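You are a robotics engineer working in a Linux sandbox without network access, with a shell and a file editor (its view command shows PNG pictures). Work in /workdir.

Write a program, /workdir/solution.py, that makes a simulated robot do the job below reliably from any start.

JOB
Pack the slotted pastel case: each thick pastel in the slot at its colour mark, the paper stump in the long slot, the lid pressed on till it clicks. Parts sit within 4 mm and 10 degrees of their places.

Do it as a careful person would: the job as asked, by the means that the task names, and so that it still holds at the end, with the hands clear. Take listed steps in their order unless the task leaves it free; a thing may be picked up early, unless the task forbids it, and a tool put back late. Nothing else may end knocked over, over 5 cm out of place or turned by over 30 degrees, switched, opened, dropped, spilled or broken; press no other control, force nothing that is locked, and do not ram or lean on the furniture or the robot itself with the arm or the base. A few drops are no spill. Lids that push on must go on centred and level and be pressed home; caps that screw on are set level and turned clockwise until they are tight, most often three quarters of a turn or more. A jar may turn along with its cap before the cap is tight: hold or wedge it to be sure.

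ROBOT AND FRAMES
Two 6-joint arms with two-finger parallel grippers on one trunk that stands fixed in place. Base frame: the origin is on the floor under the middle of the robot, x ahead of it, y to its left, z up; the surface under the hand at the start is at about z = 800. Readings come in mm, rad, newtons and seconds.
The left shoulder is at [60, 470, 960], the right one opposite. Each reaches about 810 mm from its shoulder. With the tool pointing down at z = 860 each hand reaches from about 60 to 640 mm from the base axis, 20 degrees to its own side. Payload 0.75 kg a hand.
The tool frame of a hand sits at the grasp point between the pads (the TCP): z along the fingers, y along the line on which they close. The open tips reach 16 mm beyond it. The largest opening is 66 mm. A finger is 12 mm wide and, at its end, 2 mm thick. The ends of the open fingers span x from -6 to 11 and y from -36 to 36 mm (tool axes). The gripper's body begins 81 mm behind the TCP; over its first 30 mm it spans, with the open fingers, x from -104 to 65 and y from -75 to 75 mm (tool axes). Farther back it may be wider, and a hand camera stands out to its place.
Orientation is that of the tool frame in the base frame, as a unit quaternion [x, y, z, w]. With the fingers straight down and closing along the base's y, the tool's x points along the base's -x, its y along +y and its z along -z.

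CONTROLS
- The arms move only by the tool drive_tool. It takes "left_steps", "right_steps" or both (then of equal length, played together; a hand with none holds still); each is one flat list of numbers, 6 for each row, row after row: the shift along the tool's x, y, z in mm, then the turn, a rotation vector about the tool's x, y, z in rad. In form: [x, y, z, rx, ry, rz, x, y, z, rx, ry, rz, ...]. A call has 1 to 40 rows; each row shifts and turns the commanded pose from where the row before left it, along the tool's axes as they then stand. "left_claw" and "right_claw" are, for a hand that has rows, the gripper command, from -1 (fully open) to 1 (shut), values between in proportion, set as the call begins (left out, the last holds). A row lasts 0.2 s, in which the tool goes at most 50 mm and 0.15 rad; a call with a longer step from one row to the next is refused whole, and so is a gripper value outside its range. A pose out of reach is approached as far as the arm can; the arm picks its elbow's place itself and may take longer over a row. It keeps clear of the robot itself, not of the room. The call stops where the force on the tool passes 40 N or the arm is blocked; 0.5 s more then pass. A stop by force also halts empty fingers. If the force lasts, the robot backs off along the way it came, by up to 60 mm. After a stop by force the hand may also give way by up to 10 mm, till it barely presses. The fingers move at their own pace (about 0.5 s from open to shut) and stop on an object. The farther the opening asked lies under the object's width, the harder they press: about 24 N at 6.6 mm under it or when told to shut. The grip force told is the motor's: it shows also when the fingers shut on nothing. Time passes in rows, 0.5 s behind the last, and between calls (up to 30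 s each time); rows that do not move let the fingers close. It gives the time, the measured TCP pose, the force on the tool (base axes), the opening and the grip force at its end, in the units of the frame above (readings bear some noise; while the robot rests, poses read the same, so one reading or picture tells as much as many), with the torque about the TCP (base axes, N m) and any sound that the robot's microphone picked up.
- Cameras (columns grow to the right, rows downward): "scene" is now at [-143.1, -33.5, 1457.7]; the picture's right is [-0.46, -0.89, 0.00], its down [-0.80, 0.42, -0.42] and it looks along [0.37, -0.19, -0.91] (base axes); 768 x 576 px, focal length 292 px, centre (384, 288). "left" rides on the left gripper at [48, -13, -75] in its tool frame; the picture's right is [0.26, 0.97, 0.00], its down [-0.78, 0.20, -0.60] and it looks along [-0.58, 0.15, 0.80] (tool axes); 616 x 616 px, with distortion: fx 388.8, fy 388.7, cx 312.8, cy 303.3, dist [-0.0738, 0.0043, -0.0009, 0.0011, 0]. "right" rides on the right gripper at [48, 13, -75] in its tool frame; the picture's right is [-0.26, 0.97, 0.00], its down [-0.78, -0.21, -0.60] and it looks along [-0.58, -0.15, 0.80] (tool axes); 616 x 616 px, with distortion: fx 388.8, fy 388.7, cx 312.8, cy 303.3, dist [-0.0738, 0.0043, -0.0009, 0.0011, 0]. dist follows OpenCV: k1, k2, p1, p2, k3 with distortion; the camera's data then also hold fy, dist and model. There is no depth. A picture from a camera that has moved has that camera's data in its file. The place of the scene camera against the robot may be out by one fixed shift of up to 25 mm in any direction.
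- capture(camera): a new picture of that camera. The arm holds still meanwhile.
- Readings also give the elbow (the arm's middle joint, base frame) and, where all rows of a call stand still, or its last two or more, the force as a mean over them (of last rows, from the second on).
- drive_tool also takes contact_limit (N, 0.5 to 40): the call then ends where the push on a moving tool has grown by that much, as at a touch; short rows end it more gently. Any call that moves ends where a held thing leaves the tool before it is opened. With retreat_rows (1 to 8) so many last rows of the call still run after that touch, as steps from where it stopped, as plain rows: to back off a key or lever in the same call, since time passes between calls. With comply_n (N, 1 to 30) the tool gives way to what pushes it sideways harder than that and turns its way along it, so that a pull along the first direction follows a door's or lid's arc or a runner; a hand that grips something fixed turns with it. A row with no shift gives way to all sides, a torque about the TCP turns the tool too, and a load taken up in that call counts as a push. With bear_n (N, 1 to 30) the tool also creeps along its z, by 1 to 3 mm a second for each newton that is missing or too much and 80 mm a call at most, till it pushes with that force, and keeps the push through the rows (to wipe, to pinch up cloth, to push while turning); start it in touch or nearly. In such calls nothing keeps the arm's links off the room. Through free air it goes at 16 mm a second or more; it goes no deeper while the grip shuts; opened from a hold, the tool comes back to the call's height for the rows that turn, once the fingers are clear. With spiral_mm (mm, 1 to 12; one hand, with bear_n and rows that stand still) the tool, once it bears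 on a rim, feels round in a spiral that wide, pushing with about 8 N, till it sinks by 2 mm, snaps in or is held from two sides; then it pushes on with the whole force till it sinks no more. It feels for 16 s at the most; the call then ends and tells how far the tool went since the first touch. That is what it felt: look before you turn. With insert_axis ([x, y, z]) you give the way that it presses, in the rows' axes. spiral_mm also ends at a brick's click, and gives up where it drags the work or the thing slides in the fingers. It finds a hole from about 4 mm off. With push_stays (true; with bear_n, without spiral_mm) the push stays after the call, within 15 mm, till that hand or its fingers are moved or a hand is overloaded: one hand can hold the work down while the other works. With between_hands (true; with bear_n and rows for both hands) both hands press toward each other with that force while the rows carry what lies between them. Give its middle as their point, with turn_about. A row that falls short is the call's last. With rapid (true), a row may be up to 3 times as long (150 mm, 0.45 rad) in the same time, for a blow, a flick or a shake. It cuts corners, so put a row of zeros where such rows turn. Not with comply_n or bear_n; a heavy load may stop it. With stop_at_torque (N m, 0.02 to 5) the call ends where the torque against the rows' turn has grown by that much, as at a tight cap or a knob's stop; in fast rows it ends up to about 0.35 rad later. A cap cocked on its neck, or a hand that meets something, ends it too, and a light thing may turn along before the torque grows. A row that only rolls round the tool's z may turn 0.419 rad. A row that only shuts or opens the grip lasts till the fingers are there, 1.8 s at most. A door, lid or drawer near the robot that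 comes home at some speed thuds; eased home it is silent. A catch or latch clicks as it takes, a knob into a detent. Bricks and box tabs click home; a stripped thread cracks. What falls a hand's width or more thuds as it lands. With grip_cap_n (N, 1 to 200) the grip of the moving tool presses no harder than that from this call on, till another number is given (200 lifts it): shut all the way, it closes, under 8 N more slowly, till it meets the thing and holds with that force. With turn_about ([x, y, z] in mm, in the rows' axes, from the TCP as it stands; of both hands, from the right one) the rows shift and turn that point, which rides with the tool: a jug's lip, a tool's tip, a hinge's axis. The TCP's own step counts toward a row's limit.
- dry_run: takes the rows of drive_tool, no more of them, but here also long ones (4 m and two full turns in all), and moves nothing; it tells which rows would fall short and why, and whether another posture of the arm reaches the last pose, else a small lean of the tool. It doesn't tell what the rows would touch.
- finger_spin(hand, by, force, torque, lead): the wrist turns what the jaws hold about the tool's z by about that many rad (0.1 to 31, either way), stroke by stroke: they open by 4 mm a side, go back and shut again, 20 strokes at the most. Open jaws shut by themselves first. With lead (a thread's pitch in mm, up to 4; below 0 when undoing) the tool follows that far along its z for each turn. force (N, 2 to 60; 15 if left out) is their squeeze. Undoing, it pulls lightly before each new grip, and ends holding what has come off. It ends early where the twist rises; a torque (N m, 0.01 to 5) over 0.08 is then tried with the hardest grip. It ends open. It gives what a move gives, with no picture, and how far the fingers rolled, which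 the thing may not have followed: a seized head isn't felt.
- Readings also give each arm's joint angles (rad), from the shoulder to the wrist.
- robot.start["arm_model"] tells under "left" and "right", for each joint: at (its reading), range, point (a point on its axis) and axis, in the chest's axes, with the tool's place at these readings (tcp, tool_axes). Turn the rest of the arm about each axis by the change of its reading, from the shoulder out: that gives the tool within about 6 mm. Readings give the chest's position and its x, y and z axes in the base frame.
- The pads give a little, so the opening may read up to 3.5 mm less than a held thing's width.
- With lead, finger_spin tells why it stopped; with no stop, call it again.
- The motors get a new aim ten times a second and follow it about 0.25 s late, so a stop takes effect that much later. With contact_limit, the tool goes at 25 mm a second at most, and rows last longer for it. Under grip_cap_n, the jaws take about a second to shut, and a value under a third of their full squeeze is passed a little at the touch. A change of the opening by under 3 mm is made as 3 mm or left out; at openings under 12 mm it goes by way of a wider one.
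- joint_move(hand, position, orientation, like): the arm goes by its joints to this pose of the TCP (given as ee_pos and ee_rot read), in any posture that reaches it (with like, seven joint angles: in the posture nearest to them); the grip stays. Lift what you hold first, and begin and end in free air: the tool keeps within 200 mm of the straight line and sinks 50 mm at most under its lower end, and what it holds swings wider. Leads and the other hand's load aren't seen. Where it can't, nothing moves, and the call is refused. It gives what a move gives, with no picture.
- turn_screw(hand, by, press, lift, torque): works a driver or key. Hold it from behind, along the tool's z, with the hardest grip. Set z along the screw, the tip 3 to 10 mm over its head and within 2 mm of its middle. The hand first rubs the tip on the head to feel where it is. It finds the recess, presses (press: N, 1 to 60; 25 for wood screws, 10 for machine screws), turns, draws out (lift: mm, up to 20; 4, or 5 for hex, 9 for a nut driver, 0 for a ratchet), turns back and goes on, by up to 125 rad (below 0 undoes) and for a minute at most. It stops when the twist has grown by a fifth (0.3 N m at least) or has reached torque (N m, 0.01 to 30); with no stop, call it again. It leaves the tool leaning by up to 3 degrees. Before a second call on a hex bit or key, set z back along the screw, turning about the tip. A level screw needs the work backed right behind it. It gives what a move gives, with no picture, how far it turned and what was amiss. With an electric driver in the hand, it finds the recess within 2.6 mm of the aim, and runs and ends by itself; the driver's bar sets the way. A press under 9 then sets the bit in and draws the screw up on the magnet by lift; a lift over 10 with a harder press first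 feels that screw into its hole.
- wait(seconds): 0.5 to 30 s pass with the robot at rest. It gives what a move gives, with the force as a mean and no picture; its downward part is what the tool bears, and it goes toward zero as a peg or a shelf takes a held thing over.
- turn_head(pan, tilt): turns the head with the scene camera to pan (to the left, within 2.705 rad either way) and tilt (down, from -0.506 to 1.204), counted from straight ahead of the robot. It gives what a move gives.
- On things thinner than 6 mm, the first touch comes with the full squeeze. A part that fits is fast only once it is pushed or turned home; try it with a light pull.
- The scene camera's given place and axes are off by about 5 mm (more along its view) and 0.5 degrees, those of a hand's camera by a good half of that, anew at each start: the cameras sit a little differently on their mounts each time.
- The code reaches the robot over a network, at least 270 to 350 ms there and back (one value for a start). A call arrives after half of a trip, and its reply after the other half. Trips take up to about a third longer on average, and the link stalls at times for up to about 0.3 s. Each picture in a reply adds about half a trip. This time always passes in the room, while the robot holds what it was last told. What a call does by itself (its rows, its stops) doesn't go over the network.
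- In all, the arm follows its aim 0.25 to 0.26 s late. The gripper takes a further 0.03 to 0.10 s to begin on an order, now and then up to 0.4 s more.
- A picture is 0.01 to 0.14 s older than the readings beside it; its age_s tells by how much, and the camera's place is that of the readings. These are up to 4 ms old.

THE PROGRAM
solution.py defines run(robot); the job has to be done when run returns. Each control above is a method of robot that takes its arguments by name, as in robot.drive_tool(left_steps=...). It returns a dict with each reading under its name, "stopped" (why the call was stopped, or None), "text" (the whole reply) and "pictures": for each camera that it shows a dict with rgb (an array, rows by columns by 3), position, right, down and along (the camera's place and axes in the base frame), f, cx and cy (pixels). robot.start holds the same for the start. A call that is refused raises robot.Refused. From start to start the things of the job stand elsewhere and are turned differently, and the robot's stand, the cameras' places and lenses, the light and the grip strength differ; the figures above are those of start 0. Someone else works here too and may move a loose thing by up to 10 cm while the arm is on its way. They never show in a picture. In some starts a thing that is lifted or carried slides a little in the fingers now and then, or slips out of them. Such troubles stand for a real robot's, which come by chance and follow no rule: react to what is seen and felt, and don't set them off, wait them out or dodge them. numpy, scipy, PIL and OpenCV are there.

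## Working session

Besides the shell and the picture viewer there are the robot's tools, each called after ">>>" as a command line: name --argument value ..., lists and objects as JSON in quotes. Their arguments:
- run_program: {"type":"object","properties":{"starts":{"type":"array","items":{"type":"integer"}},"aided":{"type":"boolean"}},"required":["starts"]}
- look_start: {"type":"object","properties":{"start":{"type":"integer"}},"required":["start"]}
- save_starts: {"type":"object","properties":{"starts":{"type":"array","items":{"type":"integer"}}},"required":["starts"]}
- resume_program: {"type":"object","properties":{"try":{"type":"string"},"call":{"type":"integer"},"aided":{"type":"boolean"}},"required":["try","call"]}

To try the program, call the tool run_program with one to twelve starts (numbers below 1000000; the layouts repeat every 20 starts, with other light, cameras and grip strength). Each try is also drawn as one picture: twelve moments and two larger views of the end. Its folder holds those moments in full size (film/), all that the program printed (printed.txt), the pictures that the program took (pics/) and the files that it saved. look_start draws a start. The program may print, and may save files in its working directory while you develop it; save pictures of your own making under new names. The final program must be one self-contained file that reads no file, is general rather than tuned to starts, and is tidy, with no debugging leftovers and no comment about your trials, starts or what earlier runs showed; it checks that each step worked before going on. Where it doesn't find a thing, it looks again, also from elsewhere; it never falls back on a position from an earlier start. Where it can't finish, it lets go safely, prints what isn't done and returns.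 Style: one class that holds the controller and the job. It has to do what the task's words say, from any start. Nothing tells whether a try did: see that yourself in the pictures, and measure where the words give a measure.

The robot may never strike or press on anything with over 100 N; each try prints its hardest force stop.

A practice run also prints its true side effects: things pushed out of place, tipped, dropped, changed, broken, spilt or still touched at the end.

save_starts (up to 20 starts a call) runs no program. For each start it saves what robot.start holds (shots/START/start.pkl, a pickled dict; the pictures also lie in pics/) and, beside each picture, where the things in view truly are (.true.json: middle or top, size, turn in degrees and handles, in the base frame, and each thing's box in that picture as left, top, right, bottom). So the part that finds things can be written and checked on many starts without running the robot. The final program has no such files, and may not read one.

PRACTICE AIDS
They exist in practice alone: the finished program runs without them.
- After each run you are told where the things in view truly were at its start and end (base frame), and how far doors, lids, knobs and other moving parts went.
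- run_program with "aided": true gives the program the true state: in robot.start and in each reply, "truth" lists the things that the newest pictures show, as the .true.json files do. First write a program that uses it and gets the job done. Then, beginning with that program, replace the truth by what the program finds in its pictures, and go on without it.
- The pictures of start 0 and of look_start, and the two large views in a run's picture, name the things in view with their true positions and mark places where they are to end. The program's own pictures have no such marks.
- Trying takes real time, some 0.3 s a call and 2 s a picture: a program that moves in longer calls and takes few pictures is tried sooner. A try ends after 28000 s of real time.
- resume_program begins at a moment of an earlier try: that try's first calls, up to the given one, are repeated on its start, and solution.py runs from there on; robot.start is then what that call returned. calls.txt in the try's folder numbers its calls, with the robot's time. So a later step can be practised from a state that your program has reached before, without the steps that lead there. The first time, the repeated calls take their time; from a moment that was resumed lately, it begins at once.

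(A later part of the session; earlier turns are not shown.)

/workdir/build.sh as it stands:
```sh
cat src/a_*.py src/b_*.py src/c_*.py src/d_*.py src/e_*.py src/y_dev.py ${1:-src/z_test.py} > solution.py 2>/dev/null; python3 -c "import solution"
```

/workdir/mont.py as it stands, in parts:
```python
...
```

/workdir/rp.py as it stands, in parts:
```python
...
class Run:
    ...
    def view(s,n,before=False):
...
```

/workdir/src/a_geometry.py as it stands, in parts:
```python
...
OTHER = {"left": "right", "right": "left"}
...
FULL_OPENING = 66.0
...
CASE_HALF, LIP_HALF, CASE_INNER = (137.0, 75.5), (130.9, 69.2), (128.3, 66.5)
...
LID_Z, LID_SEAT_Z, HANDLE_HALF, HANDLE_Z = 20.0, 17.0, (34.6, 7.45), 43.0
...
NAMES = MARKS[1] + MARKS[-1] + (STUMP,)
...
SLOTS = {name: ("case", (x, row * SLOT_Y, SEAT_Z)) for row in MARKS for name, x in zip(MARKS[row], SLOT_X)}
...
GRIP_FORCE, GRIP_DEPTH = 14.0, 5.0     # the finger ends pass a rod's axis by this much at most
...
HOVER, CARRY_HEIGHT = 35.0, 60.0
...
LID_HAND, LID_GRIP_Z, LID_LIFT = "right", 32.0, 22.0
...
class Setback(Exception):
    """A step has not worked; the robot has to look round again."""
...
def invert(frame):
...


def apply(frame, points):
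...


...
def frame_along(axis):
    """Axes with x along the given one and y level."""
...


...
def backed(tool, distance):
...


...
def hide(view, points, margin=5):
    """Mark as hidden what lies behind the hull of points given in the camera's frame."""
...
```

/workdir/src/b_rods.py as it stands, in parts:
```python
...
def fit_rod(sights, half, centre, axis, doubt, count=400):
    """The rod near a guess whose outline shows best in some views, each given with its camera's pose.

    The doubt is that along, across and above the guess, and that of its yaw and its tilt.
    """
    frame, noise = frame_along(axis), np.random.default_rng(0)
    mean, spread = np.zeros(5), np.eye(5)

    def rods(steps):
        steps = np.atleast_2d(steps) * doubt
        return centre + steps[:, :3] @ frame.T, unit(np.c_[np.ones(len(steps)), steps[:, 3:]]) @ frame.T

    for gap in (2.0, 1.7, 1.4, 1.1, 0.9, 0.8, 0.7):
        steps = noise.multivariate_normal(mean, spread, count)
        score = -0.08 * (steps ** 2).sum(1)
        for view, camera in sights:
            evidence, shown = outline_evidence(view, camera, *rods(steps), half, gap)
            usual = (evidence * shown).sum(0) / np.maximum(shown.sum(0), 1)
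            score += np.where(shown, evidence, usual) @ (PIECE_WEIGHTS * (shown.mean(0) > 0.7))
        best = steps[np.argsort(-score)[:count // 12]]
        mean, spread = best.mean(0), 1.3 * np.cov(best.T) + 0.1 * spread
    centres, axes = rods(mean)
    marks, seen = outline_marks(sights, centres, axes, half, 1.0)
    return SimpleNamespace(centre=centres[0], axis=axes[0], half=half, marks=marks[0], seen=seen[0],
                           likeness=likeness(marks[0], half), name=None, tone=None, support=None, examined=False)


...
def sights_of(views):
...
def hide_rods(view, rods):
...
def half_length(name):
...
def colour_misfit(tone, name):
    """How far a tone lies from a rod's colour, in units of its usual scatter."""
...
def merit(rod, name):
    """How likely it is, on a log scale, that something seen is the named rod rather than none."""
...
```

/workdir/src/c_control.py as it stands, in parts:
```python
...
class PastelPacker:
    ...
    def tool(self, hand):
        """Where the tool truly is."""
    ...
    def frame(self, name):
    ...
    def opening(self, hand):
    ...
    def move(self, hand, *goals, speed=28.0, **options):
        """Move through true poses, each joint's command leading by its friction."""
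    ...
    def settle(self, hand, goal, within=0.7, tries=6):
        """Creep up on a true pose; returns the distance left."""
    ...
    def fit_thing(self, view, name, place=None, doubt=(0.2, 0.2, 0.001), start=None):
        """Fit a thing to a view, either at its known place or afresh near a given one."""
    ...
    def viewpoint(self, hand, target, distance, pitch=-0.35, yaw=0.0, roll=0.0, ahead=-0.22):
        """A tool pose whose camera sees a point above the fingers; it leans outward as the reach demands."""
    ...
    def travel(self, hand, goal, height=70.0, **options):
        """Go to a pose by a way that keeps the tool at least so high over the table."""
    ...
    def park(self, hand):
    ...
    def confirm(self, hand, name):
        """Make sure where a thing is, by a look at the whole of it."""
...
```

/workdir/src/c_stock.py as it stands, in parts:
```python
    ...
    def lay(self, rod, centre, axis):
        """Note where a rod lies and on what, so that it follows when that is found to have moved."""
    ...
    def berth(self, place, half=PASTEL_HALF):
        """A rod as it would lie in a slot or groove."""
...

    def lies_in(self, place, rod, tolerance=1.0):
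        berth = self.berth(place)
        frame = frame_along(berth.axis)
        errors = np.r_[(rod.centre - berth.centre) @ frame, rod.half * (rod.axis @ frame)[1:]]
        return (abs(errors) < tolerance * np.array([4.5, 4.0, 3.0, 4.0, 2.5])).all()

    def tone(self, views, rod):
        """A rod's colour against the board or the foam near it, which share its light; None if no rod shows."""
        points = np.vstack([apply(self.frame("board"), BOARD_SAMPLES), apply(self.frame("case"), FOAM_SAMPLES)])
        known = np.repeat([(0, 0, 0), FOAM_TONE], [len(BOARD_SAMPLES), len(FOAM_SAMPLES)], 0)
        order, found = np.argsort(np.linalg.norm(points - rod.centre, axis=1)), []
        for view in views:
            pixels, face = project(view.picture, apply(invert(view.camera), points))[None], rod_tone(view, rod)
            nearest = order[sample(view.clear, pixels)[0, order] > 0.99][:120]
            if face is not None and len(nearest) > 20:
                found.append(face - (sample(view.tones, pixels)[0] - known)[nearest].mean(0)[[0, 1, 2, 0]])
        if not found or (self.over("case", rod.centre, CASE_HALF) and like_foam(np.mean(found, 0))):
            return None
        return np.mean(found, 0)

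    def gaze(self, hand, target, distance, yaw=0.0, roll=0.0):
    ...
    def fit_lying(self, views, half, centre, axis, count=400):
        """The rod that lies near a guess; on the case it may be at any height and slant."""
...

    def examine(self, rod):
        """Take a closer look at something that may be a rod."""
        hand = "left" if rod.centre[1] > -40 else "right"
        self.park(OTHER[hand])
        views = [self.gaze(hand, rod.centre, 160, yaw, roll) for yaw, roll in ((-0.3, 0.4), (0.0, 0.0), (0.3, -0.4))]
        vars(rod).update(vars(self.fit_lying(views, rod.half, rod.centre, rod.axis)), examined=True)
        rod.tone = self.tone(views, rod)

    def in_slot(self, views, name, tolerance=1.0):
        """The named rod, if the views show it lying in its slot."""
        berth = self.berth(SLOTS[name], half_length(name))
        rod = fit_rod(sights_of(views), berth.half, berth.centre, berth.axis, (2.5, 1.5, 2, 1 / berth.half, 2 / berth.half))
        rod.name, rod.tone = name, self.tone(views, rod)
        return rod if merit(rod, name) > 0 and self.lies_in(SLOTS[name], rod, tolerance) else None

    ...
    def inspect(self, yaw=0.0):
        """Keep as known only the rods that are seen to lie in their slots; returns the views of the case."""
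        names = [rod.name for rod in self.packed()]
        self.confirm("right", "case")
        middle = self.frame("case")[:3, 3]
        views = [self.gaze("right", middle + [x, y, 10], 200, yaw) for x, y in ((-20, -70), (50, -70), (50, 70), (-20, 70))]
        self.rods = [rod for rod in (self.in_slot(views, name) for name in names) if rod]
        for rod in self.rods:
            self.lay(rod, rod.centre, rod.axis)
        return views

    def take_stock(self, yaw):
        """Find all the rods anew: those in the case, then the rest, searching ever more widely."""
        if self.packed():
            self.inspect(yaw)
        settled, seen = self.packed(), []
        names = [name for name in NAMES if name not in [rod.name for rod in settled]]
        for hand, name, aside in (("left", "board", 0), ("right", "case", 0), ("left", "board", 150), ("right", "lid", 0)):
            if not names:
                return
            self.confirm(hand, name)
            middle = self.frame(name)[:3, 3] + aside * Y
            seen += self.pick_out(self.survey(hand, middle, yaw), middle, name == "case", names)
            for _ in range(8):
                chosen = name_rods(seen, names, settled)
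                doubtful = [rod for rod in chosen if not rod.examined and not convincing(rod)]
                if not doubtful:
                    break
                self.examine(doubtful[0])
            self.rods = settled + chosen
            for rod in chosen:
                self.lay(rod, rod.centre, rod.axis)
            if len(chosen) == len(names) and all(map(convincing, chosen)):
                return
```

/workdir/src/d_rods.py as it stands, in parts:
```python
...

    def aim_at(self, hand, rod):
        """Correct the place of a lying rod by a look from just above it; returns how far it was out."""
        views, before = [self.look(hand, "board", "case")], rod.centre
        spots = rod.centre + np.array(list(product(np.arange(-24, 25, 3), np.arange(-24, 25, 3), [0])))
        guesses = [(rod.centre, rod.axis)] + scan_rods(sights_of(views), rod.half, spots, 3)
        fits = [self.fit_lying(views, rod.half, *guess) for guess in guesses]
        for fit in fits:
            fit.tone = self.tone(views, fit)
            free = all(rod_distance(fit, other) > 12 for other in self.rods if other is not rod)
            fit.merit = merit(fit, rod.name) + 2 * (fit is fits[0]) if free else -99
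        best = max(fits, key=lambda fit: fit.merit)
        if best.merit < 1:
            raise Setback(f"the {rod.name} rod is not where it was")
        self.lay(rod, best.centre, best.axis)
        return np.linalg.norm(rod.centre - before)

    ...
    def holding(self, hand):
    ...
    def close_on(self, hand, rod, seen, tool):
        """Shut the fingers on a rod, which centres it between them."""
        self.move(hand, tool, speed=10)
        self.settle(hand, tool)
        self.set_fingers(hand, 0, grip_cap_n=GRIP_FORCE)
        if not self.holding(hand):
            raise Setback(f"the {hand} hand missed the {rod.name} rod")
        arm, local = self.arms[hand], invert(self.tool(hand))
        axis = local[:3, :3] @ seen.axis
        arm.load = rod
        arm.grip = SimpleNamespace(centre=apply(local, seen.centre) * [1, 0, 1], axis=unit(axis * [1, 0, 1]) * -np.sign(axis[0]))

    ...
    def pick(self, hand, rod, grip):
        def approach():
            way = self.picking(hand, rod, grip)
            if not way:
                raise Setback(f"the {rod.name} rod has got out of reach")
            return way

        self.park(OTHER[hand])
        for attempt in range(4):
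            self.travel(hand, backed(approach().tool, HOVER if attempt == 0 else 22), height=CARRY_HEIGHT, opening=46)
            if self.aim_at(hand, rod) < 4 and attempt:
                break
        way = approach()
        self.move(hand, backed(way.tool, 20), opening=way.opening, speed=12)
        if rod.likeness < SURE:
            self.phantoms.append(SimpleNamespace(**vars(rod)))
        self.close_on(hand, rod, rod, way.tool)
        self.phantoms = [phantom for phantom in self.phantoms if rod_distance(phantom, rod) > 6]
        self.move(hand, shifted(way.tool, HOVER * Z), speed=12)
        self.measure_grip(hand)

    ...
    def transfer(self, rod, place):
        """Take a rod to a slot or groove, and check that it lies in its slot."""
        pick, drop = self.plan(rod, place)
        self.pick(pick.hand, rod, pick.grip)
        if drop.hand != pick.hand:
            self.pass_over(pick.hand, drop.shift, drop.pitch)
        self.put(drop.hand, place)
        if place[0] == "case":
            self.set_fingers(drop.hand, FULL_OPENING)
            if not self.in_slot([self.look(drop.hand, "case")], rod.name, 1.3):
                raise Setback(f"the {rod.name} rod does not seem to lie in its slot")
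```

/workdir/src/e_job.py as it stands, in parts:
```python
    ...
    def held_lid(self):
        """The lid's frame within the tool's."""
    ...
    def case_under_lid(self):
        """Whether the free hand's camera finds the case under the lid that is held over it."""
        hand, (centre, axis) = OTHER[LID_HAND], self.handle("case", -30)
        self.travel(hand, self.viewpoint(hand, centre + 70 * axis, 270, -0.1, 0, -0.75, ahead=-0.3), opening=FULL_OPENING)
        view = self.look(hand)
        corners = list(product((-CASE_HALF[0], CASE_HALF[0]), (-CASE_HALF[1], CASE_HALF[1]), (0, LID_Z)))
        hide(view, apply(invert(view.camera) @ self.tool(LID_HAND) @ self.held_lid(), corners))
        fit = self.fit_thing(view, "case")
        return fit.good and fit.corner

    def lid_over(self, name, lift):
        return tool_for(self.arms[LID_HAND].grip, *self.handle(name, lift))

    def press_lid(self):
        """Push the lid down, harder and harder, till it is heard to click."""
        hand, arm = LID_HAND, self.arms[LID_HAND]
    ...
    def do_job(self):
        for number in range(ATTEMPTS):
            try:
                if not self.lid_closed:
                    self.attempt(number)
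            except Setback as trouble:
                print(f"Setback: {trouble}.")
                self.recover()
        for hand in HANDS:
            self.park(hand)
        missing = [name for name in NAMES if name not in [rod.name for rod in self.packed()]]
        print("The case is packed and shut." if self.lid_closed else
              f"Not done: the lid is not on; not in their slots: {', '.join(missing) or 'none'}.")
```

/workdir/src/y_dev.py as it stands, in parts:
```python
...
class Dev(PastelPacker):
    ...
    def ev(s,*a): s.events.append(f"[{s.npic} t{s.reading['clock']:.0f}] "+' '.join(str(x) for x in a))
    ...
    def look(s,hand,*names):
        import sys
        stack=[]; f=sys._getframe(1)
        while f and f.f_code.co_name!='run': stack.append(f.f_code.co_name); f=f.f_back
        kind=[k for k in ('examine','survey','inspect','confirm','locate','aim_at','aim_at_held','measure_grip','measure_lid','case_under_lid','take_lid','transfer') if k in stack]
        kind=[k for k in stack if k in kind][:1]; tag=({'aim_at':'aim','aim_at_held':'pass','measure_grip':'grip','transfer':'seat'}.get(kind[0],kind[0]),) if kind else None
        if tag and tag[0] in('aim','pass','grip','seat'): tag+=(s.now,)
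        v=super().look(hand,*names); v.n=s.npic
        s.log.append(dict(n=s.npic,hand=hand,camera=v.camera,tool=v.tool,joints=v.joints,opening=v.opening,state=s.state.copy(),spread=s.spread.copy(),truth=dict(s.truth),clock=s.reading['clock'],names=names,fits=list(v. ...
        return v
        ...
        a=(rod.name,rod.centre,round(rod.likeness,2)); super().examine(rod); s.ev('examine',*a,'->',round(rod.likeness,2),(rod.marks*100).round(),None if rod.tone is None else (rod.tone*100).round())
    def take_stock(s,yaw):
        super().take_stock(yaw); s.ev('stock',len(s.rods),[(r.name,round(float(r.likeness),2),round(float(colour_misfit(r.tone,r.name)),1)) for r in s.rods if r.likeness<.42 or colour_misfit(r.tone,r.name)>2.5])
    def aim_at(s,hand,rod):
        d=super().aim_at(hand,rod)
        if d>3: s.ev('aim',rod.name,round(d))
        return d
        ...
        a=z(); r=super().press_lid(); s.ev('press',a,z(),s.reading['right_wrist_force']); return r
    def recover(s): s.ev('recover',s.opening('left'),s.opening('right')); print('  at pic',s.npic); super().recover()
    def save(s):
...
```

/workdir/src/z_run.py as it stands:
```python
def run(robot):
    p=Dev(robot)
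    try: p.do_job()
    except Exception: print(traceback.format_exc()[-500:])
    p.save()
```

```bash
cd /workdir; cat runs/010_start100/events.txt; cat rp.py; ls runs/010_start100; ls runs/010_start100/pics | head -5
```

```text
[27 t104] examine black [384.7  -5.3 812.8] 0.41 -> 0.4 [31. 39. 48. 48.] [-69.  -3. -18. -42.]
[27 t104] stock 13 [('black', 0.4, 1.8)]
[27 t104] transfer white case
[36 t171] transfer grey case
[45 t241] transfer teal case
[54 t321] transfer blue case
[60 t368] transfer purple case
[69 t446] transfer black case
[75 t486] transfer cream case
[77 t502] recover 30.2 25.9
[89 t552] stock 13 []
[89 t552] transfer cream case
[95 t620] transfer yellow case
[104 t695] transfer pink case
[113 t774] transfer orange case
[122 t847] transfer red case
[131 t924] transfer brown case
[140 t985] transfer stump case
[154 t1077] recover 29.5 65.5
[173 t1153] stock 13 [('stump', 0.66, 2.9)]
[173 t1153] transfer teal case
[175 t1170] aim teal 3
[184 t1209] recover 65.9 65.9
[199 t1272] examine white [521.7 329.5 808.3] 0.3 -> 0.26 [64. 11. 11. 35.] None
[206 t1295] stock 13 [('stump', 0.62, 2.8)]
[206 t1295] transfer white case
[207 t1309] aim white 4
[208 t1312] recover 65.9 46.1
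[223 t1377] examine white [410.3 143.1 811.3] 0.31 -> 0.28 [34. 21. 42. 18.] [-4.  1. -1. 21.]
[230 t1399] stock 13 []
[236 t1434] lid [0.3 0.1 0.4] [ 0. -0. -0.]
[237 t1440] lid [-0.   0.   0.1] [-0.  -0.1  0. ]
[238 t1444] recover 65.9 15.5
import pickle,json,glob,os,sys,cv2,numpy as np
import solution as S
from solution import *
from mont import mont
def loadpic(f):
    d=json.load(open(f[:-4]+'.json')); d=d.get('camera',d) if isinstance(d.get('camera'),dict) else d
    d['rgb']=cv2.imread(f)[...,::-1].copy(); return d
class Run:
    def __init__(s,name,new=True):
        s.dir=name if os.path.isdir(name) else sorted(glob.glob(f'runs/{name}*'))[-1]
        s.log,st=pickle.load(open(s.dir+('/log2.pkl' if new and os.path.exists(s.dir+'/log2.pkl') else '/log.pkl'),'rb'))[:2]
        st['pictures']={c:loadpic(f) for c in('left','right','scene') for f in glob.glob(f'{s.dir}/pics/000_{c}.png')}
        s.files=[f for f in sorted(glob.glob(s.dir+'/pics/*.png'),key=lambda f:int(os.path.basename(f).split('_')[0])) if not os.path.basename(f).startswith('000')]
        s.p=PastelPacker(SimpleNamespace(start=st)); s.e={e['n']:e for e in s.log}
    def file(s,n): return s.files[n-1]
    def view(s,n,before=False):
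        e=s.e[n]; p=s.p
        src=e
        if before:
            i=s.log.index(e) if False else [k for k,x in enumerate(s.log) if x is e][0]
            src=s.log[i-1] if i else None
        if src: p.state,p.spread=src['state'].copy(),src['spread'].copy()
        v=make_view(loadpic(s.file(n)),None,e['hand']); v.joints=e['joints']; v.opening=e['opening']; v.fits={}; v.n=n
        p.hide_hand(v); p.place_camera(v); v.free=v.clear.copy(); v.near_free=cv2.dilate(v.clear,np.ones((25,25)))
        if not before: v.camera,v.tool=e['camera'],e['tool']
        return v
def canvas(v,k=1):
    im=v.picture['rgb'][...,::-1].copy()
    return cv2.resize(im,None,fx=k,fy=k,interpolation=cv2.INTER_CUBIC) if k!=1 else im
def dots(im,px,col=(0,255,0),k=1):
    for q in px: cv2.circle(im,tuple(np.round((np.clip(q,-999,9999)+.5)*k-.5).astype(int).tolist()),1,col,-1)
def draw_model(im,v,frame,edges,col=(0,255,0),k=1):
    cam=invert(frame)@v.camera
    dots(im,project(v.picture,apply(invert(cam),edges(cam[:3,3]).points)),col,k)
def truth_of(e,name):
    key={'case':'slotted','lid':'lid','stump':'thick paper','board':'board'}.get(name,'thick '+name)
    l=[t for k,t in e['truth'].items() if key in k]; return l[0] if l else None
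def link(e,ref):
    b=truth_of(e,ref); x,y,yw=e['state'][STATE[ref]]; yaw=np.radians(b['yaw'])
    if np.cos(yaw-yw)<0: yaw+=np.pi
    return pose(turn(yw*Z),[x,y,e['state'][33]])@invert(pose(turn(yaw*Z),[*b['centre'][:2],800]))
def true_rod2(e,name,ref):
    M=link(e,ref); t=truth_of(e,name); a=np.radians(t['yaw'])
    return apply(M,t['centre']),M[:3,:3]@[np.cos(a),np.sin(a),0]
NAMES=MARKS[1]+MARKS[-1]+(STUMP,)
def half_of(n): return STUMP_HALF if n==STUMP else PASTEL_HALF
def draw_rod(im,v,cam,c,a,half,col=(0,255,0),k=1):
    P,_=rod_outline(cam[:3,3],c[None],a[None],half); dots(im,project(v.picture,apply(invert(cam),P.reshape(-1,3))),col,k)
np.set_printoptions(precision=1,suppress=True,linewidth=200)
class Replay(PastelPacker):
    """Runs the filter again over the pictures of a try."""
    def __init__(s,name,last=999):
        s.r=r=Run(name,False); s.k=0; s.last=last; s.out=[]
        def capture(camera):
            s.k+=1; return {'pictures':{camera:loadpic(r.file(s.k))}}
        super().__init__(SimpleNamespace(start=r.p.robot.start,capture=capture))
    def travel(s,*a,**k): pass
    def park(s,*a): pass
    def joints(s,hand,read=None): return s.r.e[s.k]['joints']
    def opening(s,hand): e=s.r.e[s.k]; return e['opening'] if hand==e['hand'] else 16
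    def tool(s,hand): return s.r.e[s.k]['tools'][hand]
    def look(s,hand,*names):
        assert s.r.e[s.k+1]['hand']==hand
        s.rods=[SimpleNamespace(**dict(x,support=None)) for x in s.r.e[s.k+1]['rods']]
        before=s.state.copy(); v=super().look(hand,*names); e=v.e=s.r.e[s.k]; v.n=s.k
        v.state=s.state.copy(); v.before=before
        v.jump={}
        for n in v.fits:
            def tip(st,tool): x,y,yaw=st[STATE[n]]; return turn(yaw*Z)@apply(invert(pose(turn(yaw*Z),[x,y,st[33]])),apply(tool,TIP))
            v.jump[n]=tip(s.state,v.tool)-tip(before,s.forward(hand,v.joints+before[STATE[hand]][:6]))
        s.out.append(v if e['tag'] in(('survey',),('inspect',)) else SimpleNamespace(**{k:x for k,x in vars(v).items() if k not in('rgb','channels','tones','clear','free','near_free','picture')})); return v
    def play(s,stop=None):
        done=set()
        for e in s.r.log:
            if e['n']>s.last: break
            s.k=e['n']-1; h=e['hand']
            if e['tag'] or e['names']: s.look(h,*e['names'])
            elif h not in done:
                if s.fit_fingers(s.look(h)): done.add(h)
            else:
                name='board' if h=='left' else 'lid' if abs(e['state'][30])>1 else 'case'
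                if name in done: continue
                s.state[STATE[name]]=e['state'][STATE[name]]; v=s.look(h); fit=s.search(v,name)
                if fit and fit.sides>=3: s.accept(v,name,fit); done.add(name)
        if len(done)<5: print('not found',done)
        return s
def recache(name):
    """Writes log2.pkl: the log with cameras and states from the present filter."""
    s=Replay(name).play(); by={v.n:v for v in s.out}; log=[]
    for e in s.r.log:
        if e['n'] in by: v=by[e['n']]; log.append(dict(e,camera=v.camera,tool=v.tool,state=v.state,fits=list(v.fits)))
    st={k:v for k,v in s.robot.start.items() if k!='pictures'}
    pickle.dump((log,st),open(s.r.dir+'/log2.pkl','wb'))
calls.txt
events.txt
film
film.png
log.pkl
pics
printed.txt
solution.py
000_left.json
000_left.png
000_right.json
000_right.png
000_scene.json
```

View /workdir/runs/010_start100/film.png

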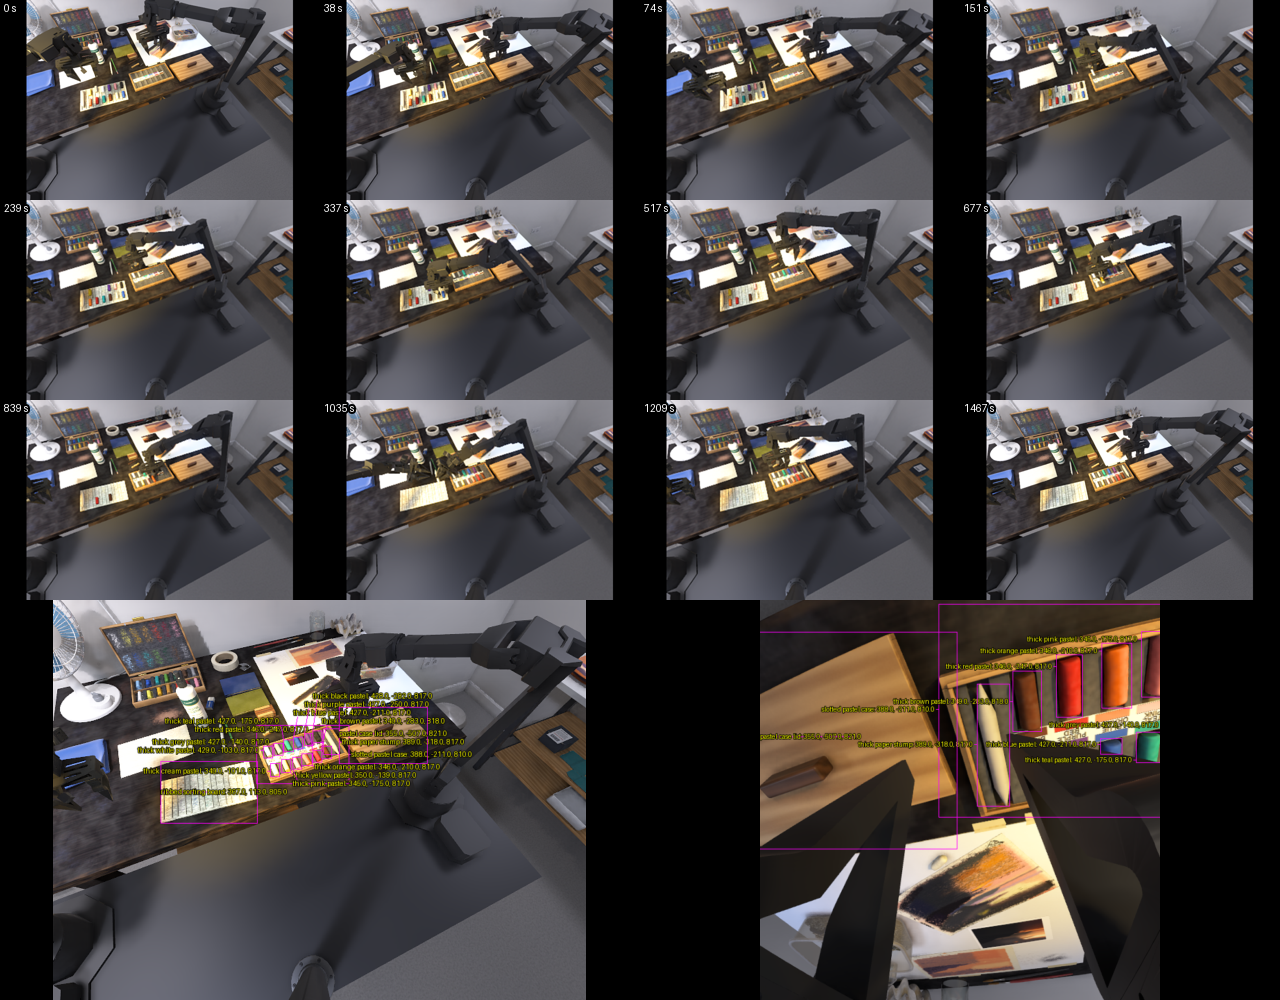

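```bash
cd /workdir; grep -n "" runs/010_start100/calls.txt | awk -F: '{print}' | sed -n 1,3p | cut -c1-300; grep -n -i "capture" runs/010_start100/calls.txt | sed -n 76,78p | cut -c1-100; cat t9.py; cat mont.py
```

```text
1:1 2.7 s drive_tool
2:2 5.0 s drive_tool
3:3 5.4 s capture
279:279 491.7 s capture
281:281 494.0 s capture
291:291 517.2 s capture
from rp import *
import sys
np.set_printoptions(precision=1,suppress=True,linewidth=200)
ims=[]
for a in sys.argv[1:]:
  name,ns=a.split(':'); r=Run(name)
  for n in map(int,ns.split(',')):
    v=r.view(n); p=r.p; im=canvas(v); e=r.e[n]
    draw_model(im,v,p.frame('case'),case_edges); draw_model(im,v,p.frame('board'),board_edges,(0,0,255))
    rod=[x for x in e['rods'] if e['tag'] and len(e['tag'])>1 and x['name']==e['tag'][1]]
    if rod:
        x=rod[0]; dots(im,project(v.picture,apply(invert(v.camera),x['centre']+np.linspace(-1,1,9)[:,None]*x['half']*x['axis'])),(255,255,0))
    cv2.putText(im,f"{n} {e['tag']} {e['fits']} w{e['opening']}",(3,14),0,.55,(0,255,255)); ims.append(im[:480])
    print(n,e['joints'].round(2).tolist(),apply(v.tool,TIP),np.degrees(turn_vector(v.tool[:3,:3]@FINGERS_DOWN)),p.state[33])
mont(ims,'/tmp/m.png',4,scale=0.8)
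import sys,cv2,numpy as np
def mont(files,out,cols=3,crop=None,scale=1.0):
    ims=[]
    for f in files:
        im=cv2.imread(f) if isinstance(f,str) else f
        if crop: im=im[crop[1]:crop[3],crop[0]:crop[2]]
        if scale!=1: im=cv2.resize(im,None,fx=scale,fy=scale,interpolation=cv2.INTER_AREA if scale<1 else cv2.INTER_CUBIC)
        im=im.copy()
        if isinstance(f,str): cv2.putText(im,f.split('/')[-1][:-4],(3,12),0,0.45,(0,255,255),1)
        ims.append(im)
    h=max(i.shape[0] for i in ims);w=max(i.shape[1] for i in ims)
    ims=[np.pad(i,((0,h-i.shape[0]),(0,w-i.shape[1]),(0,0))) for i in ims]
    while len(ims)%cols: ims.append(np.zeros_like(ims[0]))
    cv2.imwrite(out,np.vstack([np.hstack(ims[i:i+cols]) for i in range(0,len(ims),cols)]))
if __name__=='__main__':
    mont(sys.argv[3:],sys.argv[1],int(sys.argv[2]))
```

```bash
cd /workdir; sed -n 276,292p runs/010_start100/calls.txt; timeout 100 python3 t9.py 010_start100:76,77,153,238
```

```text
276 486.4 s drive_tool
277 486.8 s capture
278 491.3 s drive_tool
279 491.7 s capture
280 493.6 s drive_tool
281 494.0 s capture
282 495.8 s drive_tool
283 497.5 s drive_tool
284 499.0 s drive_tool
285 500.6 s drive_tool
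286 501.9 s drive_tool
287 508.0 s drive_tool
288 510.1 s drive_tool
289 514.4 s drive_tool
290 516.8 s drive_tool
291 517.2 s capture
292 519.5 s drive_tool
76 [1.06, 0.95, 0.7, 0.08, 1.5, 1.19] [316.3  40.4 846.7] [ 0.1  3.6 -4.7] 798.8453601781781
77 [1.07, 0.95, 0.76, 0.08, 1.44, 1.23] [314.8  38.  827.2] [-0.4  3.5 -7.1] 798.9285867841165
153 [0.68, 0.6, 1.12, 0.08, 1.47, 0.73] [ 430.  -138.1  913.5] [ 0.1  5.4 -0. ] 799.3042465368455
238 [0.84, 0.49, 1.39, 0.81, 0.84, 0.42] [351.4 -37.4 944.7] [-42.7   5.2  -2. ] 799.2826728780242
```

View /tmp/m.png

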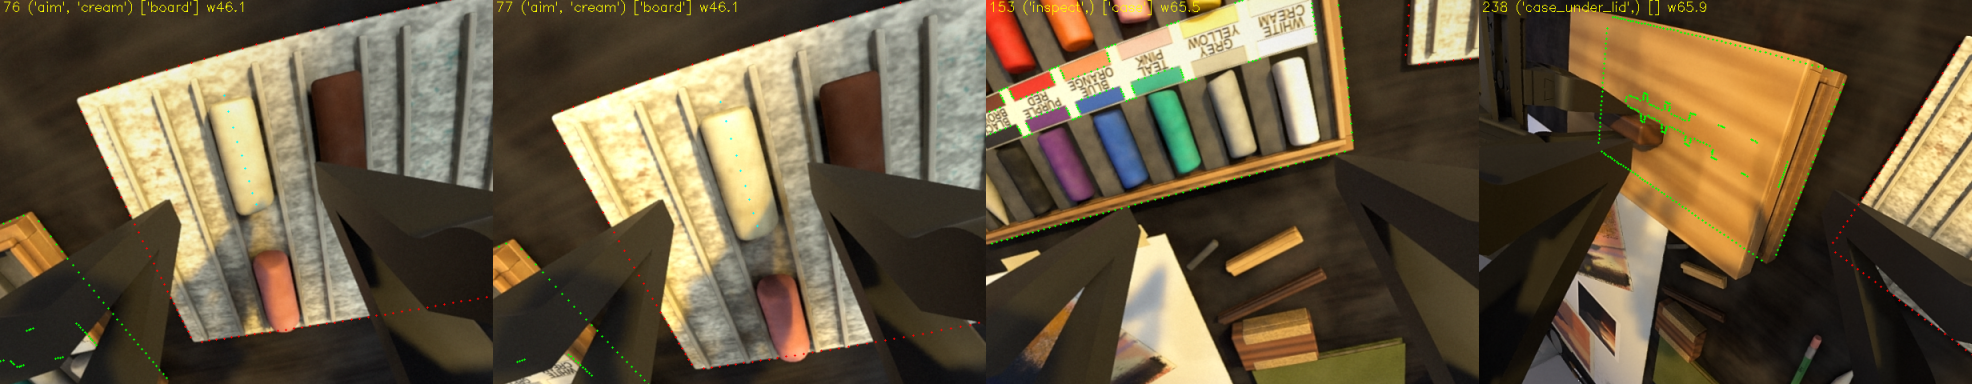

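```bash
cd /workdir; cat > t40.py <<'E'
from rp import *
import sys
# in_slot statistics over the inspect views of a run
for name in sys.argv[1:]:
    r=Run(name); p=r.p
    ns=[e['n'] for e in r.log if e['tag']==('inspect',)]
    for k in range(0,len(ns),4):
        grp=ns[k:k+4]; vs=[r.view(n) for n in grp]
        names=[x['name'] for x in r.e[grp[0]]['rods']]
        for v in vs: hide_rods(v,[SimpleNamespace(**x) for x in r.e[v.n]['rods']])
        print(name,grp,[r.e[n]['fits'] for n in grp])
        for nm in names:
            b=p.berth(SLOTS[nm],half_length(nm))
            rod=fit_rod(sights_of(vs),b.half,b.centre,b.axis,(2.5,1.5,2,1/b.half,2/b.half)); rod.name=nm; rod.tone=p.tone(vs,rod)
            f=frame_along(b.axis); err=np.r_[(rod.centre-b.centre)@f,rod.half*(rod.axis@f)[1:]]
            ok=merit(rod,nm)>0 and p.lies_in(SLOTS[nm],rod)
            if not ok or len(sys.argv)==2 and k==0: print('  ',nm,ok,err,round(rod.likeness,2),round(merit(rod,nm),1),None if rod.tone is None else round(colour_misfit(rod.tone,nm),1))
E
OMP_NUM_THREADS=1 timeout 300 python3 t40.py 010_start100
```

```text
010_start100 [79, 80, 81, 82] [['case'], ['case'], ['board', 'case'], ['case']]
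   stump False [-1.7  0.8  2.1  0.3  1. ] 0.27 -99.0 None
   pink False [ 2.6 -2.6 -3.6 -0.2 -1.1] 0.41 -99.0 None
   purple True [-1.  -2.   0.6 -0.4 -1.2] 0.54 11.1 0.3
   orange False [ 3.1 -2.1 -2.6 -0.4  0.1] 0.47 -99.0 None
   blue True [-1.1  0.6 -0.9 -0.  -0.6] 0.54 11.2 0.5
   red False [ 3.1 -1.9 -3.3  0.1  0.3] 0.46 -99.0 None
   brown False [ 3.3 -2.2 -1.9 -0.2 -0.2] 0.41 -99.0 None
   yellow False [-1.3 -1.9  1.6 -0.   0.9] 0.4 -99.0 None
   grey True [-0.3 -0.5 -1.8  1.  -1.6] 0.56 11.2 1.1
   cream False [ 2.5 -2.3 -3.   0.1 -0.2] 0.42 -99.0 None
   white True [ 0.3  1.3 -0.4  0.7  1. ] 0.6 12.9 1.0
   teal True [-1.2  0.6 -0.3  0.6 -2.4] 0.53 10.6 0.9
   black True [-1.5  1.8  0.9 -1.1 -1.6] 0.45 8.3 0.2
010_start100 [151, 152, 153, 154] [['case'], ['case'], ['case'], ['case']]
   teal False [-1.2  0.2 -0.3  0.5 -3. ] 0.52 10.0 0.9
   yellow False [ 1.7  1.1 -3.1 -0.6  1. ] 0.44 7.0 1.4
010_start100 [156, 157, 158, 159] [['case'], ['case'], ['case'], ['case']]
   cream False [ 0.7  2.  -1.1  0.1  3.1] 0.55 10.5 1.4
010_start100 [181, 182, 183, 184] [['case'], ['case'], ['case'], ['case']]
   white False [ 1.7  0.3  0.9  1.4 -2.9] 0.64 14.2 1.0
010_start100 [186, 187, 188, 189] [['case'], ['case'], ['case'], ['case']]
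   teal False [-0.2 -0.5 -0.5  0.2 -2.9] 0.52 10.2 1.0
   yellow False [ 1.7  1.1 -3.1 -0.5  0.6] 0.45 7.1 1.4
010_start100 [210, 211, 212, 213] [['case'], ['case'], ['board', 'case'], ['case']]
   orange False [-0.5  1.9 -1.1  0.3 -2.6] 0.46 8.2 0.8
   brown False [1.6 0.3 0.3 0.6 4.2] 0.45 7.9 0.9
```

```bash
cd /workdir; timeout 100 python3 t9.py 010_start100:174,175,207,208
```

```text
174 [0.7, 0.47, 1.57, -0.06, 1.0, 0.74] [ 427.8 -171.8  851.4] [ 0.1 -6.6  2.5] 799.3670469249142
175 [0.7, 0.48, 1.59, -0.07, 0.96, 0.77] [ 429.3 -172.2  838.5] [ 0.2 -7.1  1.3] 799.3688856676729
207 [0.74, 0.76, 1.04, 0.12, 1.44, 0.72] [ 418.4 -100.6  851.5] [-0.3  8.9  2.9] 799.4380097951461
208 [0.75, 0.76, 1.11, 0.11, 1.37, 0.74] [ 415.9 -104.4  833.1] [-0.8  8.1  1.9] 799.4368206259884
```

View /tmp/m.png

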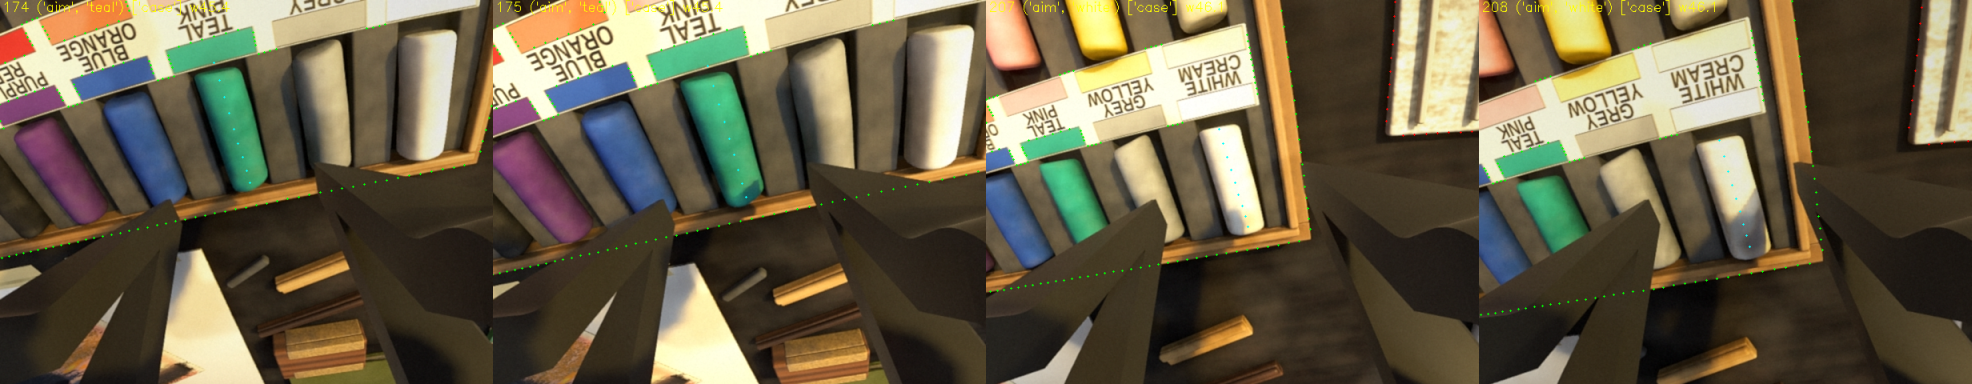

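```bash
cd /workdir; ls -l --time-style=full-iso runs/010_start100 | cut -c30-; ls -l --time-style=full-iso runs/010_start100/pics | sed -n '10p;200p;$p' | cut -c30-; cat > t41.py <<'E'
from rp import *
import sys
# aim statistics of a run
for name in sys.argv[1:]:
    r=Run(name); p=r.p; out=[]
    for e in r.log:
        if not e['tag'] or e['tag'][0]!='aim': continue
        v=r.view(e['n']); rods=[SimpleNamespace(**x) for x in e['rods']]; hide_rods(v,rods)
        rod=[x for x in rods if x.name==e['tag'][1]][0]
        f=p.fit_lying([v],rod.half,rod.centre,rod.axis); f.tone=p.tone([v],f)
        out.append(f"{e['n']}:{rod.name} {f.likeness:.2f} {-1 if f.tone is None else colour_misfit(f.tone,rod.name):.1f} m{merit(f,rod.name):.0f} d{np.linalg.norm(f.centre-rod.centre):.1f}")
    print(name,' | '.join(out))
E
OMP_NUM_THREADS=1 timeout 300 python3 t41.py 010_start100
```

```text
884 1970-01-01 00:00:00.000000000 +0000 calls.txt
221 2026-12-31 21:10:01.065435048 +0000 events.txt
096 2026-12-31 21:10:49.370266432 +0000 film
029 1970-01-01 00:00:00.000000000 +0000 film.png
858 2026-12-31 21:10:01.058264394 +0000 log.pkl
480 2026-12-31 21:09:36.490964371 +0000 pics
361 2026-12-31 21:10:01.065435048 +0000 printed.txt
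164 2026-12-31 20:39:21.682560680 +0000 solution.py
77 1970-01-01 00:00:00.000000000 +0000 005_right.json
75 1970-01-01 00:00:00.000000000 +0000 389_left.json
81 1970-01-01 00:00:00.000000000 +0000 856_left.png
010_start100 28:white 0.47 1.2 m8 d0.9 | 29:white 0.47 1.3 m8 d0.4 | 37:grey 0.31 2.5 m1 d0.6 | 38:grey 0.35 2.9 m1 d0.5 | 46:teal 0.43 1.3 m7 d1.1 | 47:teal 0.42 1.3 m6 d0.1 | 55:blue 0.44 0.6 m8 d0.8 | 56:blue 0.39 0.1 m6 d0.5 | 61:purple 0.48 0.7 m9 d0.6 | 62:purple 0.48 0.8 m9 d0.2 | 70:black 0.39 0.4 m6 d0.7 | 71:black 0.37 0.3 m6 d1.2 | 76:cream 0.44 2.4 m5 d1.2 | 77:cream 0.41 2.8 m4 d0.4 | 90:cream 0.44 3.0 m4 d0.5 | 91:cream 0.36 2.2 m3 d0.3 | 96:yellow 0.34 2.4 m2 d1.2 | 97:yellow 0.35 2.1 m3 d0.4 | 105:pink 0.55 1.0 m11 d0.4 | 106:pink 0.54 1.4 m10 d0.3 | 114:orange 0.40 0.9 m6 d0.2 | 115:orange 0.40 0.7 m6 d0.1 | 123:red 0.43 0.7 m7 d0.3 | 124:red 0.45 0.7 m8 d0.7 | 132:brown 0.42 0.3 m7 d0.4 | 133:brown 0.43 0.4 m7 d0.4 | 141:stump 0.36 1.0 m5 d0.2 | 142:stump 0.36 1.3 m4 d1.0 | 174:teal 0.47 0.4 m9 d1.3 | 175:teal 0.43 0.4 m7 d3.1 | 207:white 0.52 0.7 m10 d3.7 | 208:white 0.36 5.7 m-2 d2.1
```

```bash
cd /workdir; for d in runs/00[789]* runs/010*; do echo $d $(stat -c %y $d/solution.py | cut -c1-19) $(stat -c %y $d/printed.txt | cut -c1-19) $(wc -l < $d/calls.txt) $(tail -1 $d/printed.txt | cut -c1-60); done; df -h /workdir | tail -1; du -sh runs
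```

```text
runs/007_start25 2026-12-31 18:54:12 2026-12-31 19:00:51 183 cpu 10 pics 46
runs/007_start32 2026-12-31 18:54:11 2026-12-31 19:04:27 272 cpu 13 pics 54
runs/007_start36 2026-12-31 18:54:12 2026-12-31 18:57:49 108 cpu 8 pics 38
runs/008_start8 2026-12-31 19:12:19 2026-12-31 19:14:37 81 cpu 6 pics 33
runs/009_start42 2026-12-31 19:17:00 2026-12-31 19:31:50 381 cpu 24 pics 76 nofit 31
runs/009_start45 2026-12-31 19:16:45 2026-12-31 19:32:13 472 cpu 29 pics 96 nofit 36
runs/009_start50 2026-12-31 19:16:46 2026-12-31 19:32:32 525 cpu 19 pics 109 nofit 5
runs/009_start55 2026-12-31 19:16:46 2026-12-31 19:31:36 505 cpu 20 pics 106 nofit 11
runs/009_start56 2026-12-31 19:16:59 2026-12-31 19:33:25 536 cpu 27 pics 106 nofit 17
runs/009_start57 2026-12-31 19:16:46 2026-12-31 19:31:48 490 cpu 22 pics 109 nofit 10
runs/010_start100 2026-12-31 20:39:21 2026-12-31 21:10:01 805 cpu 193 pics 238 clock 1466
/dev/vda        252G  2.4G   79G   3% /
847M	runs
```

```bash
cd /workdir; python3 - <<'E'
import re
def sub(f,a,b):
    s=open(f).read(); assert s.count(a)==1,(f,a,s.count(a)); open(f,'w').write(s.replace(a,b))
sub('src/b_rods.py',"support=None, examined=False)","support=None, examined=False, packed=False)")
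s=open('src/c_stock.py').read()
a=s.index("    def lies_in("); b=s.index("    def tone(")
s=s[:a]+s[b:]
a=s.index("    def in_slot("); b=s.index("    def take_stock(")
s=s[:a]+'''    def in_slot(self, views, name):
        """Whether some views show the named rod at its slot, and whether it lies down in it."""
        berth = self.berth(SLOTS[name], half_length(name))
        rod = fit_rod(sights_of(views), berth.half, berth.centre, berth.axis, (2.5, 1.5, 2, 1 / berth.half, 2 / berth.half))
        rod.tone, frame = self.tone(views, rod), frame_along(berth.axis)
        (along, across, up), (_, slant, tilt) = (rod.centre - berth.centre) @ frame, rod.half * rod.axis @ frame
        there = merit(rod, name) > -2
        return there, there and max(abs(along) / 4.5, abs(across) / 4, abs(slant) / 4, abs(up) / 5, (up + abs(tilt)) / 4.5) < 1

    def check_slot(self, hand, views, name, expected):
        """Whether the named rod lies in its slot; in doubt, by some closer looks."""
        there, down = self.in_slot(views, name)
        if down or not (there or expected):
            return down
        return self.in_slot(self.close_views(hand, self.berth(SLOTS[name]).centre), name)[1]

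    def note_packed(self, name):
        rod = self.berth(SLOTS[name], half_length(name))
        rod.name, rod.packed = name, True
        self.lay(rod, rod.centre, rod.axis)
        self.rods = [other for other in self.rods if other.name != name] + [rod]

    def packed(self):
        return [rod.name for rod in self.rods if rod.packed]

    def inspect(self, yaw=0.0):
        """Keep as known only the rods that are seen to lie in their slots."""
        self.confirm("right", "case")
        middle = self.frame("case")[:3, 3]
        views = [self.gaze("right", middle + [x, y, 10], 200, yaw) for x, y in ((-20, -70), (50, -70), (50, 70), (-20, 70))]
        names = [name for name in NAMES if self.check_slot("right", views, name, name in self.packed())]
        self.rods = []
        for name in names:
            self.note_packed(name)

'''+s[b:]
s=s.replace('''    def examine(self, rod):
        """Take a closer look at something that may be a rod."""
        hand = "left" if rod.centre[1] > -40 else "right"
        self.park(OTHER[hand])
        views = [self.gaze(hand, rod.centre, 160, yaw, roll) for yaw, roll in ((-0.3, 0.4), (0.0, 0.0), (0.3, -0.4))]
''','''    def close_views(self, hand, point):
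        self.park(OTHER[hand])
        return [self.gaze(hand, point, 160, yaw, roll) for yaw, roll in ((-0.3, 0.4), (0.0, 0.0), (0.3, -0.4))]

    def examine(self, rod):
        """Take a closer look at something that may be a rod."""
        views = self.close_views("left" if rod.centre[1] > -40 else "right", rod.centre)
''')
s=s.replace('''        if self.packed():
            self.inspect(yaw)
        settled, seen = self.packed(), []
        names = [name for name in NAMES if name not in [rod.name for rod in settled]]
''','''        if self.rods:
            self.inspect(yaw)
        settled, seen, names = self.rods, [], [name for name in NAMES if name not in self.packed()]
''')
open('src/c_stock.py','w').write(s)

f='src/d_rods.py'
sub(f,'''    def aim_at(self, hand, rod):
        """Correct the place of a lying rod by a look from just above it; returns how far it was out."""
''','''    def aim_at(self, hand, rod):
        """Correct the place of a lying rod by a look from just above it; returns how far it was out, if it shows."""
''')
sub(f,'''            fit.merit = merit(fit, rod.name) + 2 * (fit is fits[0]) if free else -99
        best = max(fits, key=lambda fit: fit.merit)
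        if best.merit < 1:
            raise Setback(f"the {rod.name} rod is not where it was")
''','''            fit.merit = merit(fit, rod.name) + 3 * (fit is fits[0]) if free else -99
        best = max(fits, key=lambda fit: fit.merit)
        if best.merit < 1:
            return None
''')
sub(f,'''        for attempt in range(4):
            self.travel(hand, backed(approach().tool, HOVER if attempt == 0 else 22), height=CARRY_HEIGHT, opening=46)
            if self.aim_at(hand, rod) < 4 and attempt:
                break
''','''        errors = []
        for back in (HOVER, 22, 28, 22):
            self.travel(hand, backed(approach().tool, back), height=CARRY_HEIGHT, opening=46)
            errors.append(self.aim_at(hand, rod))
            if len(errors) > 1 and min((error for error in errors[-2:] if error is not None), default=99) < 4 > (errors[-1] or 0):
                break
        if all(error is None for error in errors):
            raise Setback(f"the {rod.name} rod is not where it was")
''')
sub(f,'''        """Shut the fingers on a rod, which centres it between them."""
        self.move(hand, tool, speed=10)
        self.settle(hand, tool)
        self.set_fingers(hand, 0, grip_cap_n=GRIP_FORCE)
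''','''        """Shut the fingers on a rod, which centres it; if they catch on something beside it, a little farther back."""
        wide = self.opening(hand) + 2
        for back in (0, 1.5, 3):
            self.move(hand, backed(tool, back), speed=10)
            self.settle(hand, backed(tool, back))
            self.set_fingers(hand, 0, grip_cap_n=GRIP_FORCE)
            if self.opening(hand) < 20:
                break
            self.set_fingers(hand, max(wide, self.opening(hand) + 4))
''')
sub(f,'''            if not self.in_slot([self.look(drop.hand, "case")], rod.name, 1.3):
                raise Setback(f"the {rod.name} rod does not seem to lie in its slot")
''','''            if not self.check_slot(drop.hand, [self.look(drop.hand, "case")], rod.name, expected=True):
                raise Setback(f"the {rod.name} rod does not seem to lie in its slot")
            self.note_packed(rod.name)
''')
f='src/e_job.py'
sub(f,'''        self.travel(hand, self.viewpoint(hand, centre + 70 * axis, 270, -0.1, 0, -0.75, ahead=-0.3), opening=FULL_OPENING)
        view = self.look(hand)
        corners = list(product((-CASE_HALF[0], CASE_HALF[0]), (-CASE_HALF[1], CASE_HALF[1]), (0, LID_Z)))
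        hide(view, apply(invert(view.camera) @ self.tool(LID_HAND) @ self.held_lid(), corners))
        fit = self.fit_thing(view, "case")
        return fit.good and fit.corner
''','''        corners = list(product((-CASE_HALF[0], CASE_HALF[0]), (-CASE_HALF[1], CASE_HALF[1]), (0, LID_Z)))
        for pitch, roll in ((0.3, -0.65), (0.45, -0.4)):
            self.travel(hand, self.viewpoint(hand, centre + 70 * axis, 270, pitch, 0, roll, ahead=-0.3), opening=FULL_OPENING)
            view = self.look(hand)
            hide(view, apply(invert(view.camera) @ self.tool(LID_HAND) @ self.held_lid(), corners))
            fit = self.fit_thing(view, "case")
            if fit.good and fit.corner:
                return True
        return False
''')
sub(f,'''            names = [rod.name for rod in self.packed()]
            loose = sorted((rod for rod in self.rods if rod.name not in names),
''','''            loose = sorted((rod for rod in self.rods if not rod.packed),
''')
sub(f,"[name for name in NAMES if name not in [rod.name for rod in self.packed()]]","[name for name in NAMES if name not in self.packed()]")
f='src/y_dev.py'
sub(f,"if r.likeness<.42 or colour_misfit(r.tone,r.name)>2.5])","if not r.packed and (r.likeness<.42 or colour_misfit(r.tone,r.name)>2.5)],len(s.packed()))")
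sub(f,"if d>3: s.ev('aim',rod.name,round(d))","if d is None or d>3: s.ev('aim',rod.name,d and round(d))")
sub(f,"('examine','survey',","('examine','check_slot','survey',")
sub(f,"    def aim_at(s,","""    def close_views(s,hand,point): s.ev('close views',hand,point); return super().close_views(hand,point)
    def set_fingers(s,hand,opening,**k):
        super().set_fingers(hand,opening,**k)
        if (opening==0 and not s.holding(hand)) or (opening>0 and abs(s.opening(hand)-opening)>3): s.ev('fingers',hand,opening,s.opening(hand))
    def aim_at(s,""")
E
grep -n "lies_in\|rod.likeness" src/[a-e]*.py; ./build.sh src/z_run.py
```

```text
src/b_rods.py:206:    return (rod.likeness - 0.2) / 0.03 - 4 * np.log1p(colour_misfit(rod.tone, name) ** 2 / 6)
src/b_rods.py:210:    return rod.likeness > (0.27 if rod.examined and rod.name == "black" else SURE) and colour_misfit(rod.tone, rod.name) < 3.5
src/c_stock.py:65:            hide_rods(view, [rod for rod in seen if rod.likeness > SURE])
src/d_rods.py:191:        if rod.likeness < SURE:
```

```bash
cd /workdir; cat > ed.py <<'E'
def sub(f,a,b):
    f='src/'+f; s=open(f).read(); assert s.count(a)==1,(f,a,s.count(a)); open(f,'w').write(s.replace(a,b))
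def between(f,a,b,new):
    f='src/'+f; s=open(f).read(); i=s.index(a); j=s.index(b,i) if b else len(s); open(f,'w').write(s[:i]+new+s[j:])
E
python3 - <<'E'
from ed import *
between('d_rods.py',"        errors = []\n","        way = approach()\n",'''        error = np.inf
        for look, back in enumerate((HOVER, 22, 28, 22)):
            self.travel(hand, backed(approach().tool, back), height=CARRY_HEIGHT, opening=46)
            error = self.aim_at(hand, rod) or error
            if look and error < 4:
                break
        if error == np.inf:
            raise Setback(f"the {rod.name} rod is not where it was")
''')
sub('y_dev.py',"    def recover(s): s.ev('recover',s.opening('left'),s.opening('right')); print('  at pic',s.npic); super().recover()","    def recover(s): s.ev('recover',s.opening('left'),s.opening('right')); super().recover()")
sub('e_job.py','''                print(f"Setback: {trouble}.")
''','''                print(f"Setback: {trouble}.")
''')
E
./build.sh src/z_run.py
```

```text
(no output)
```

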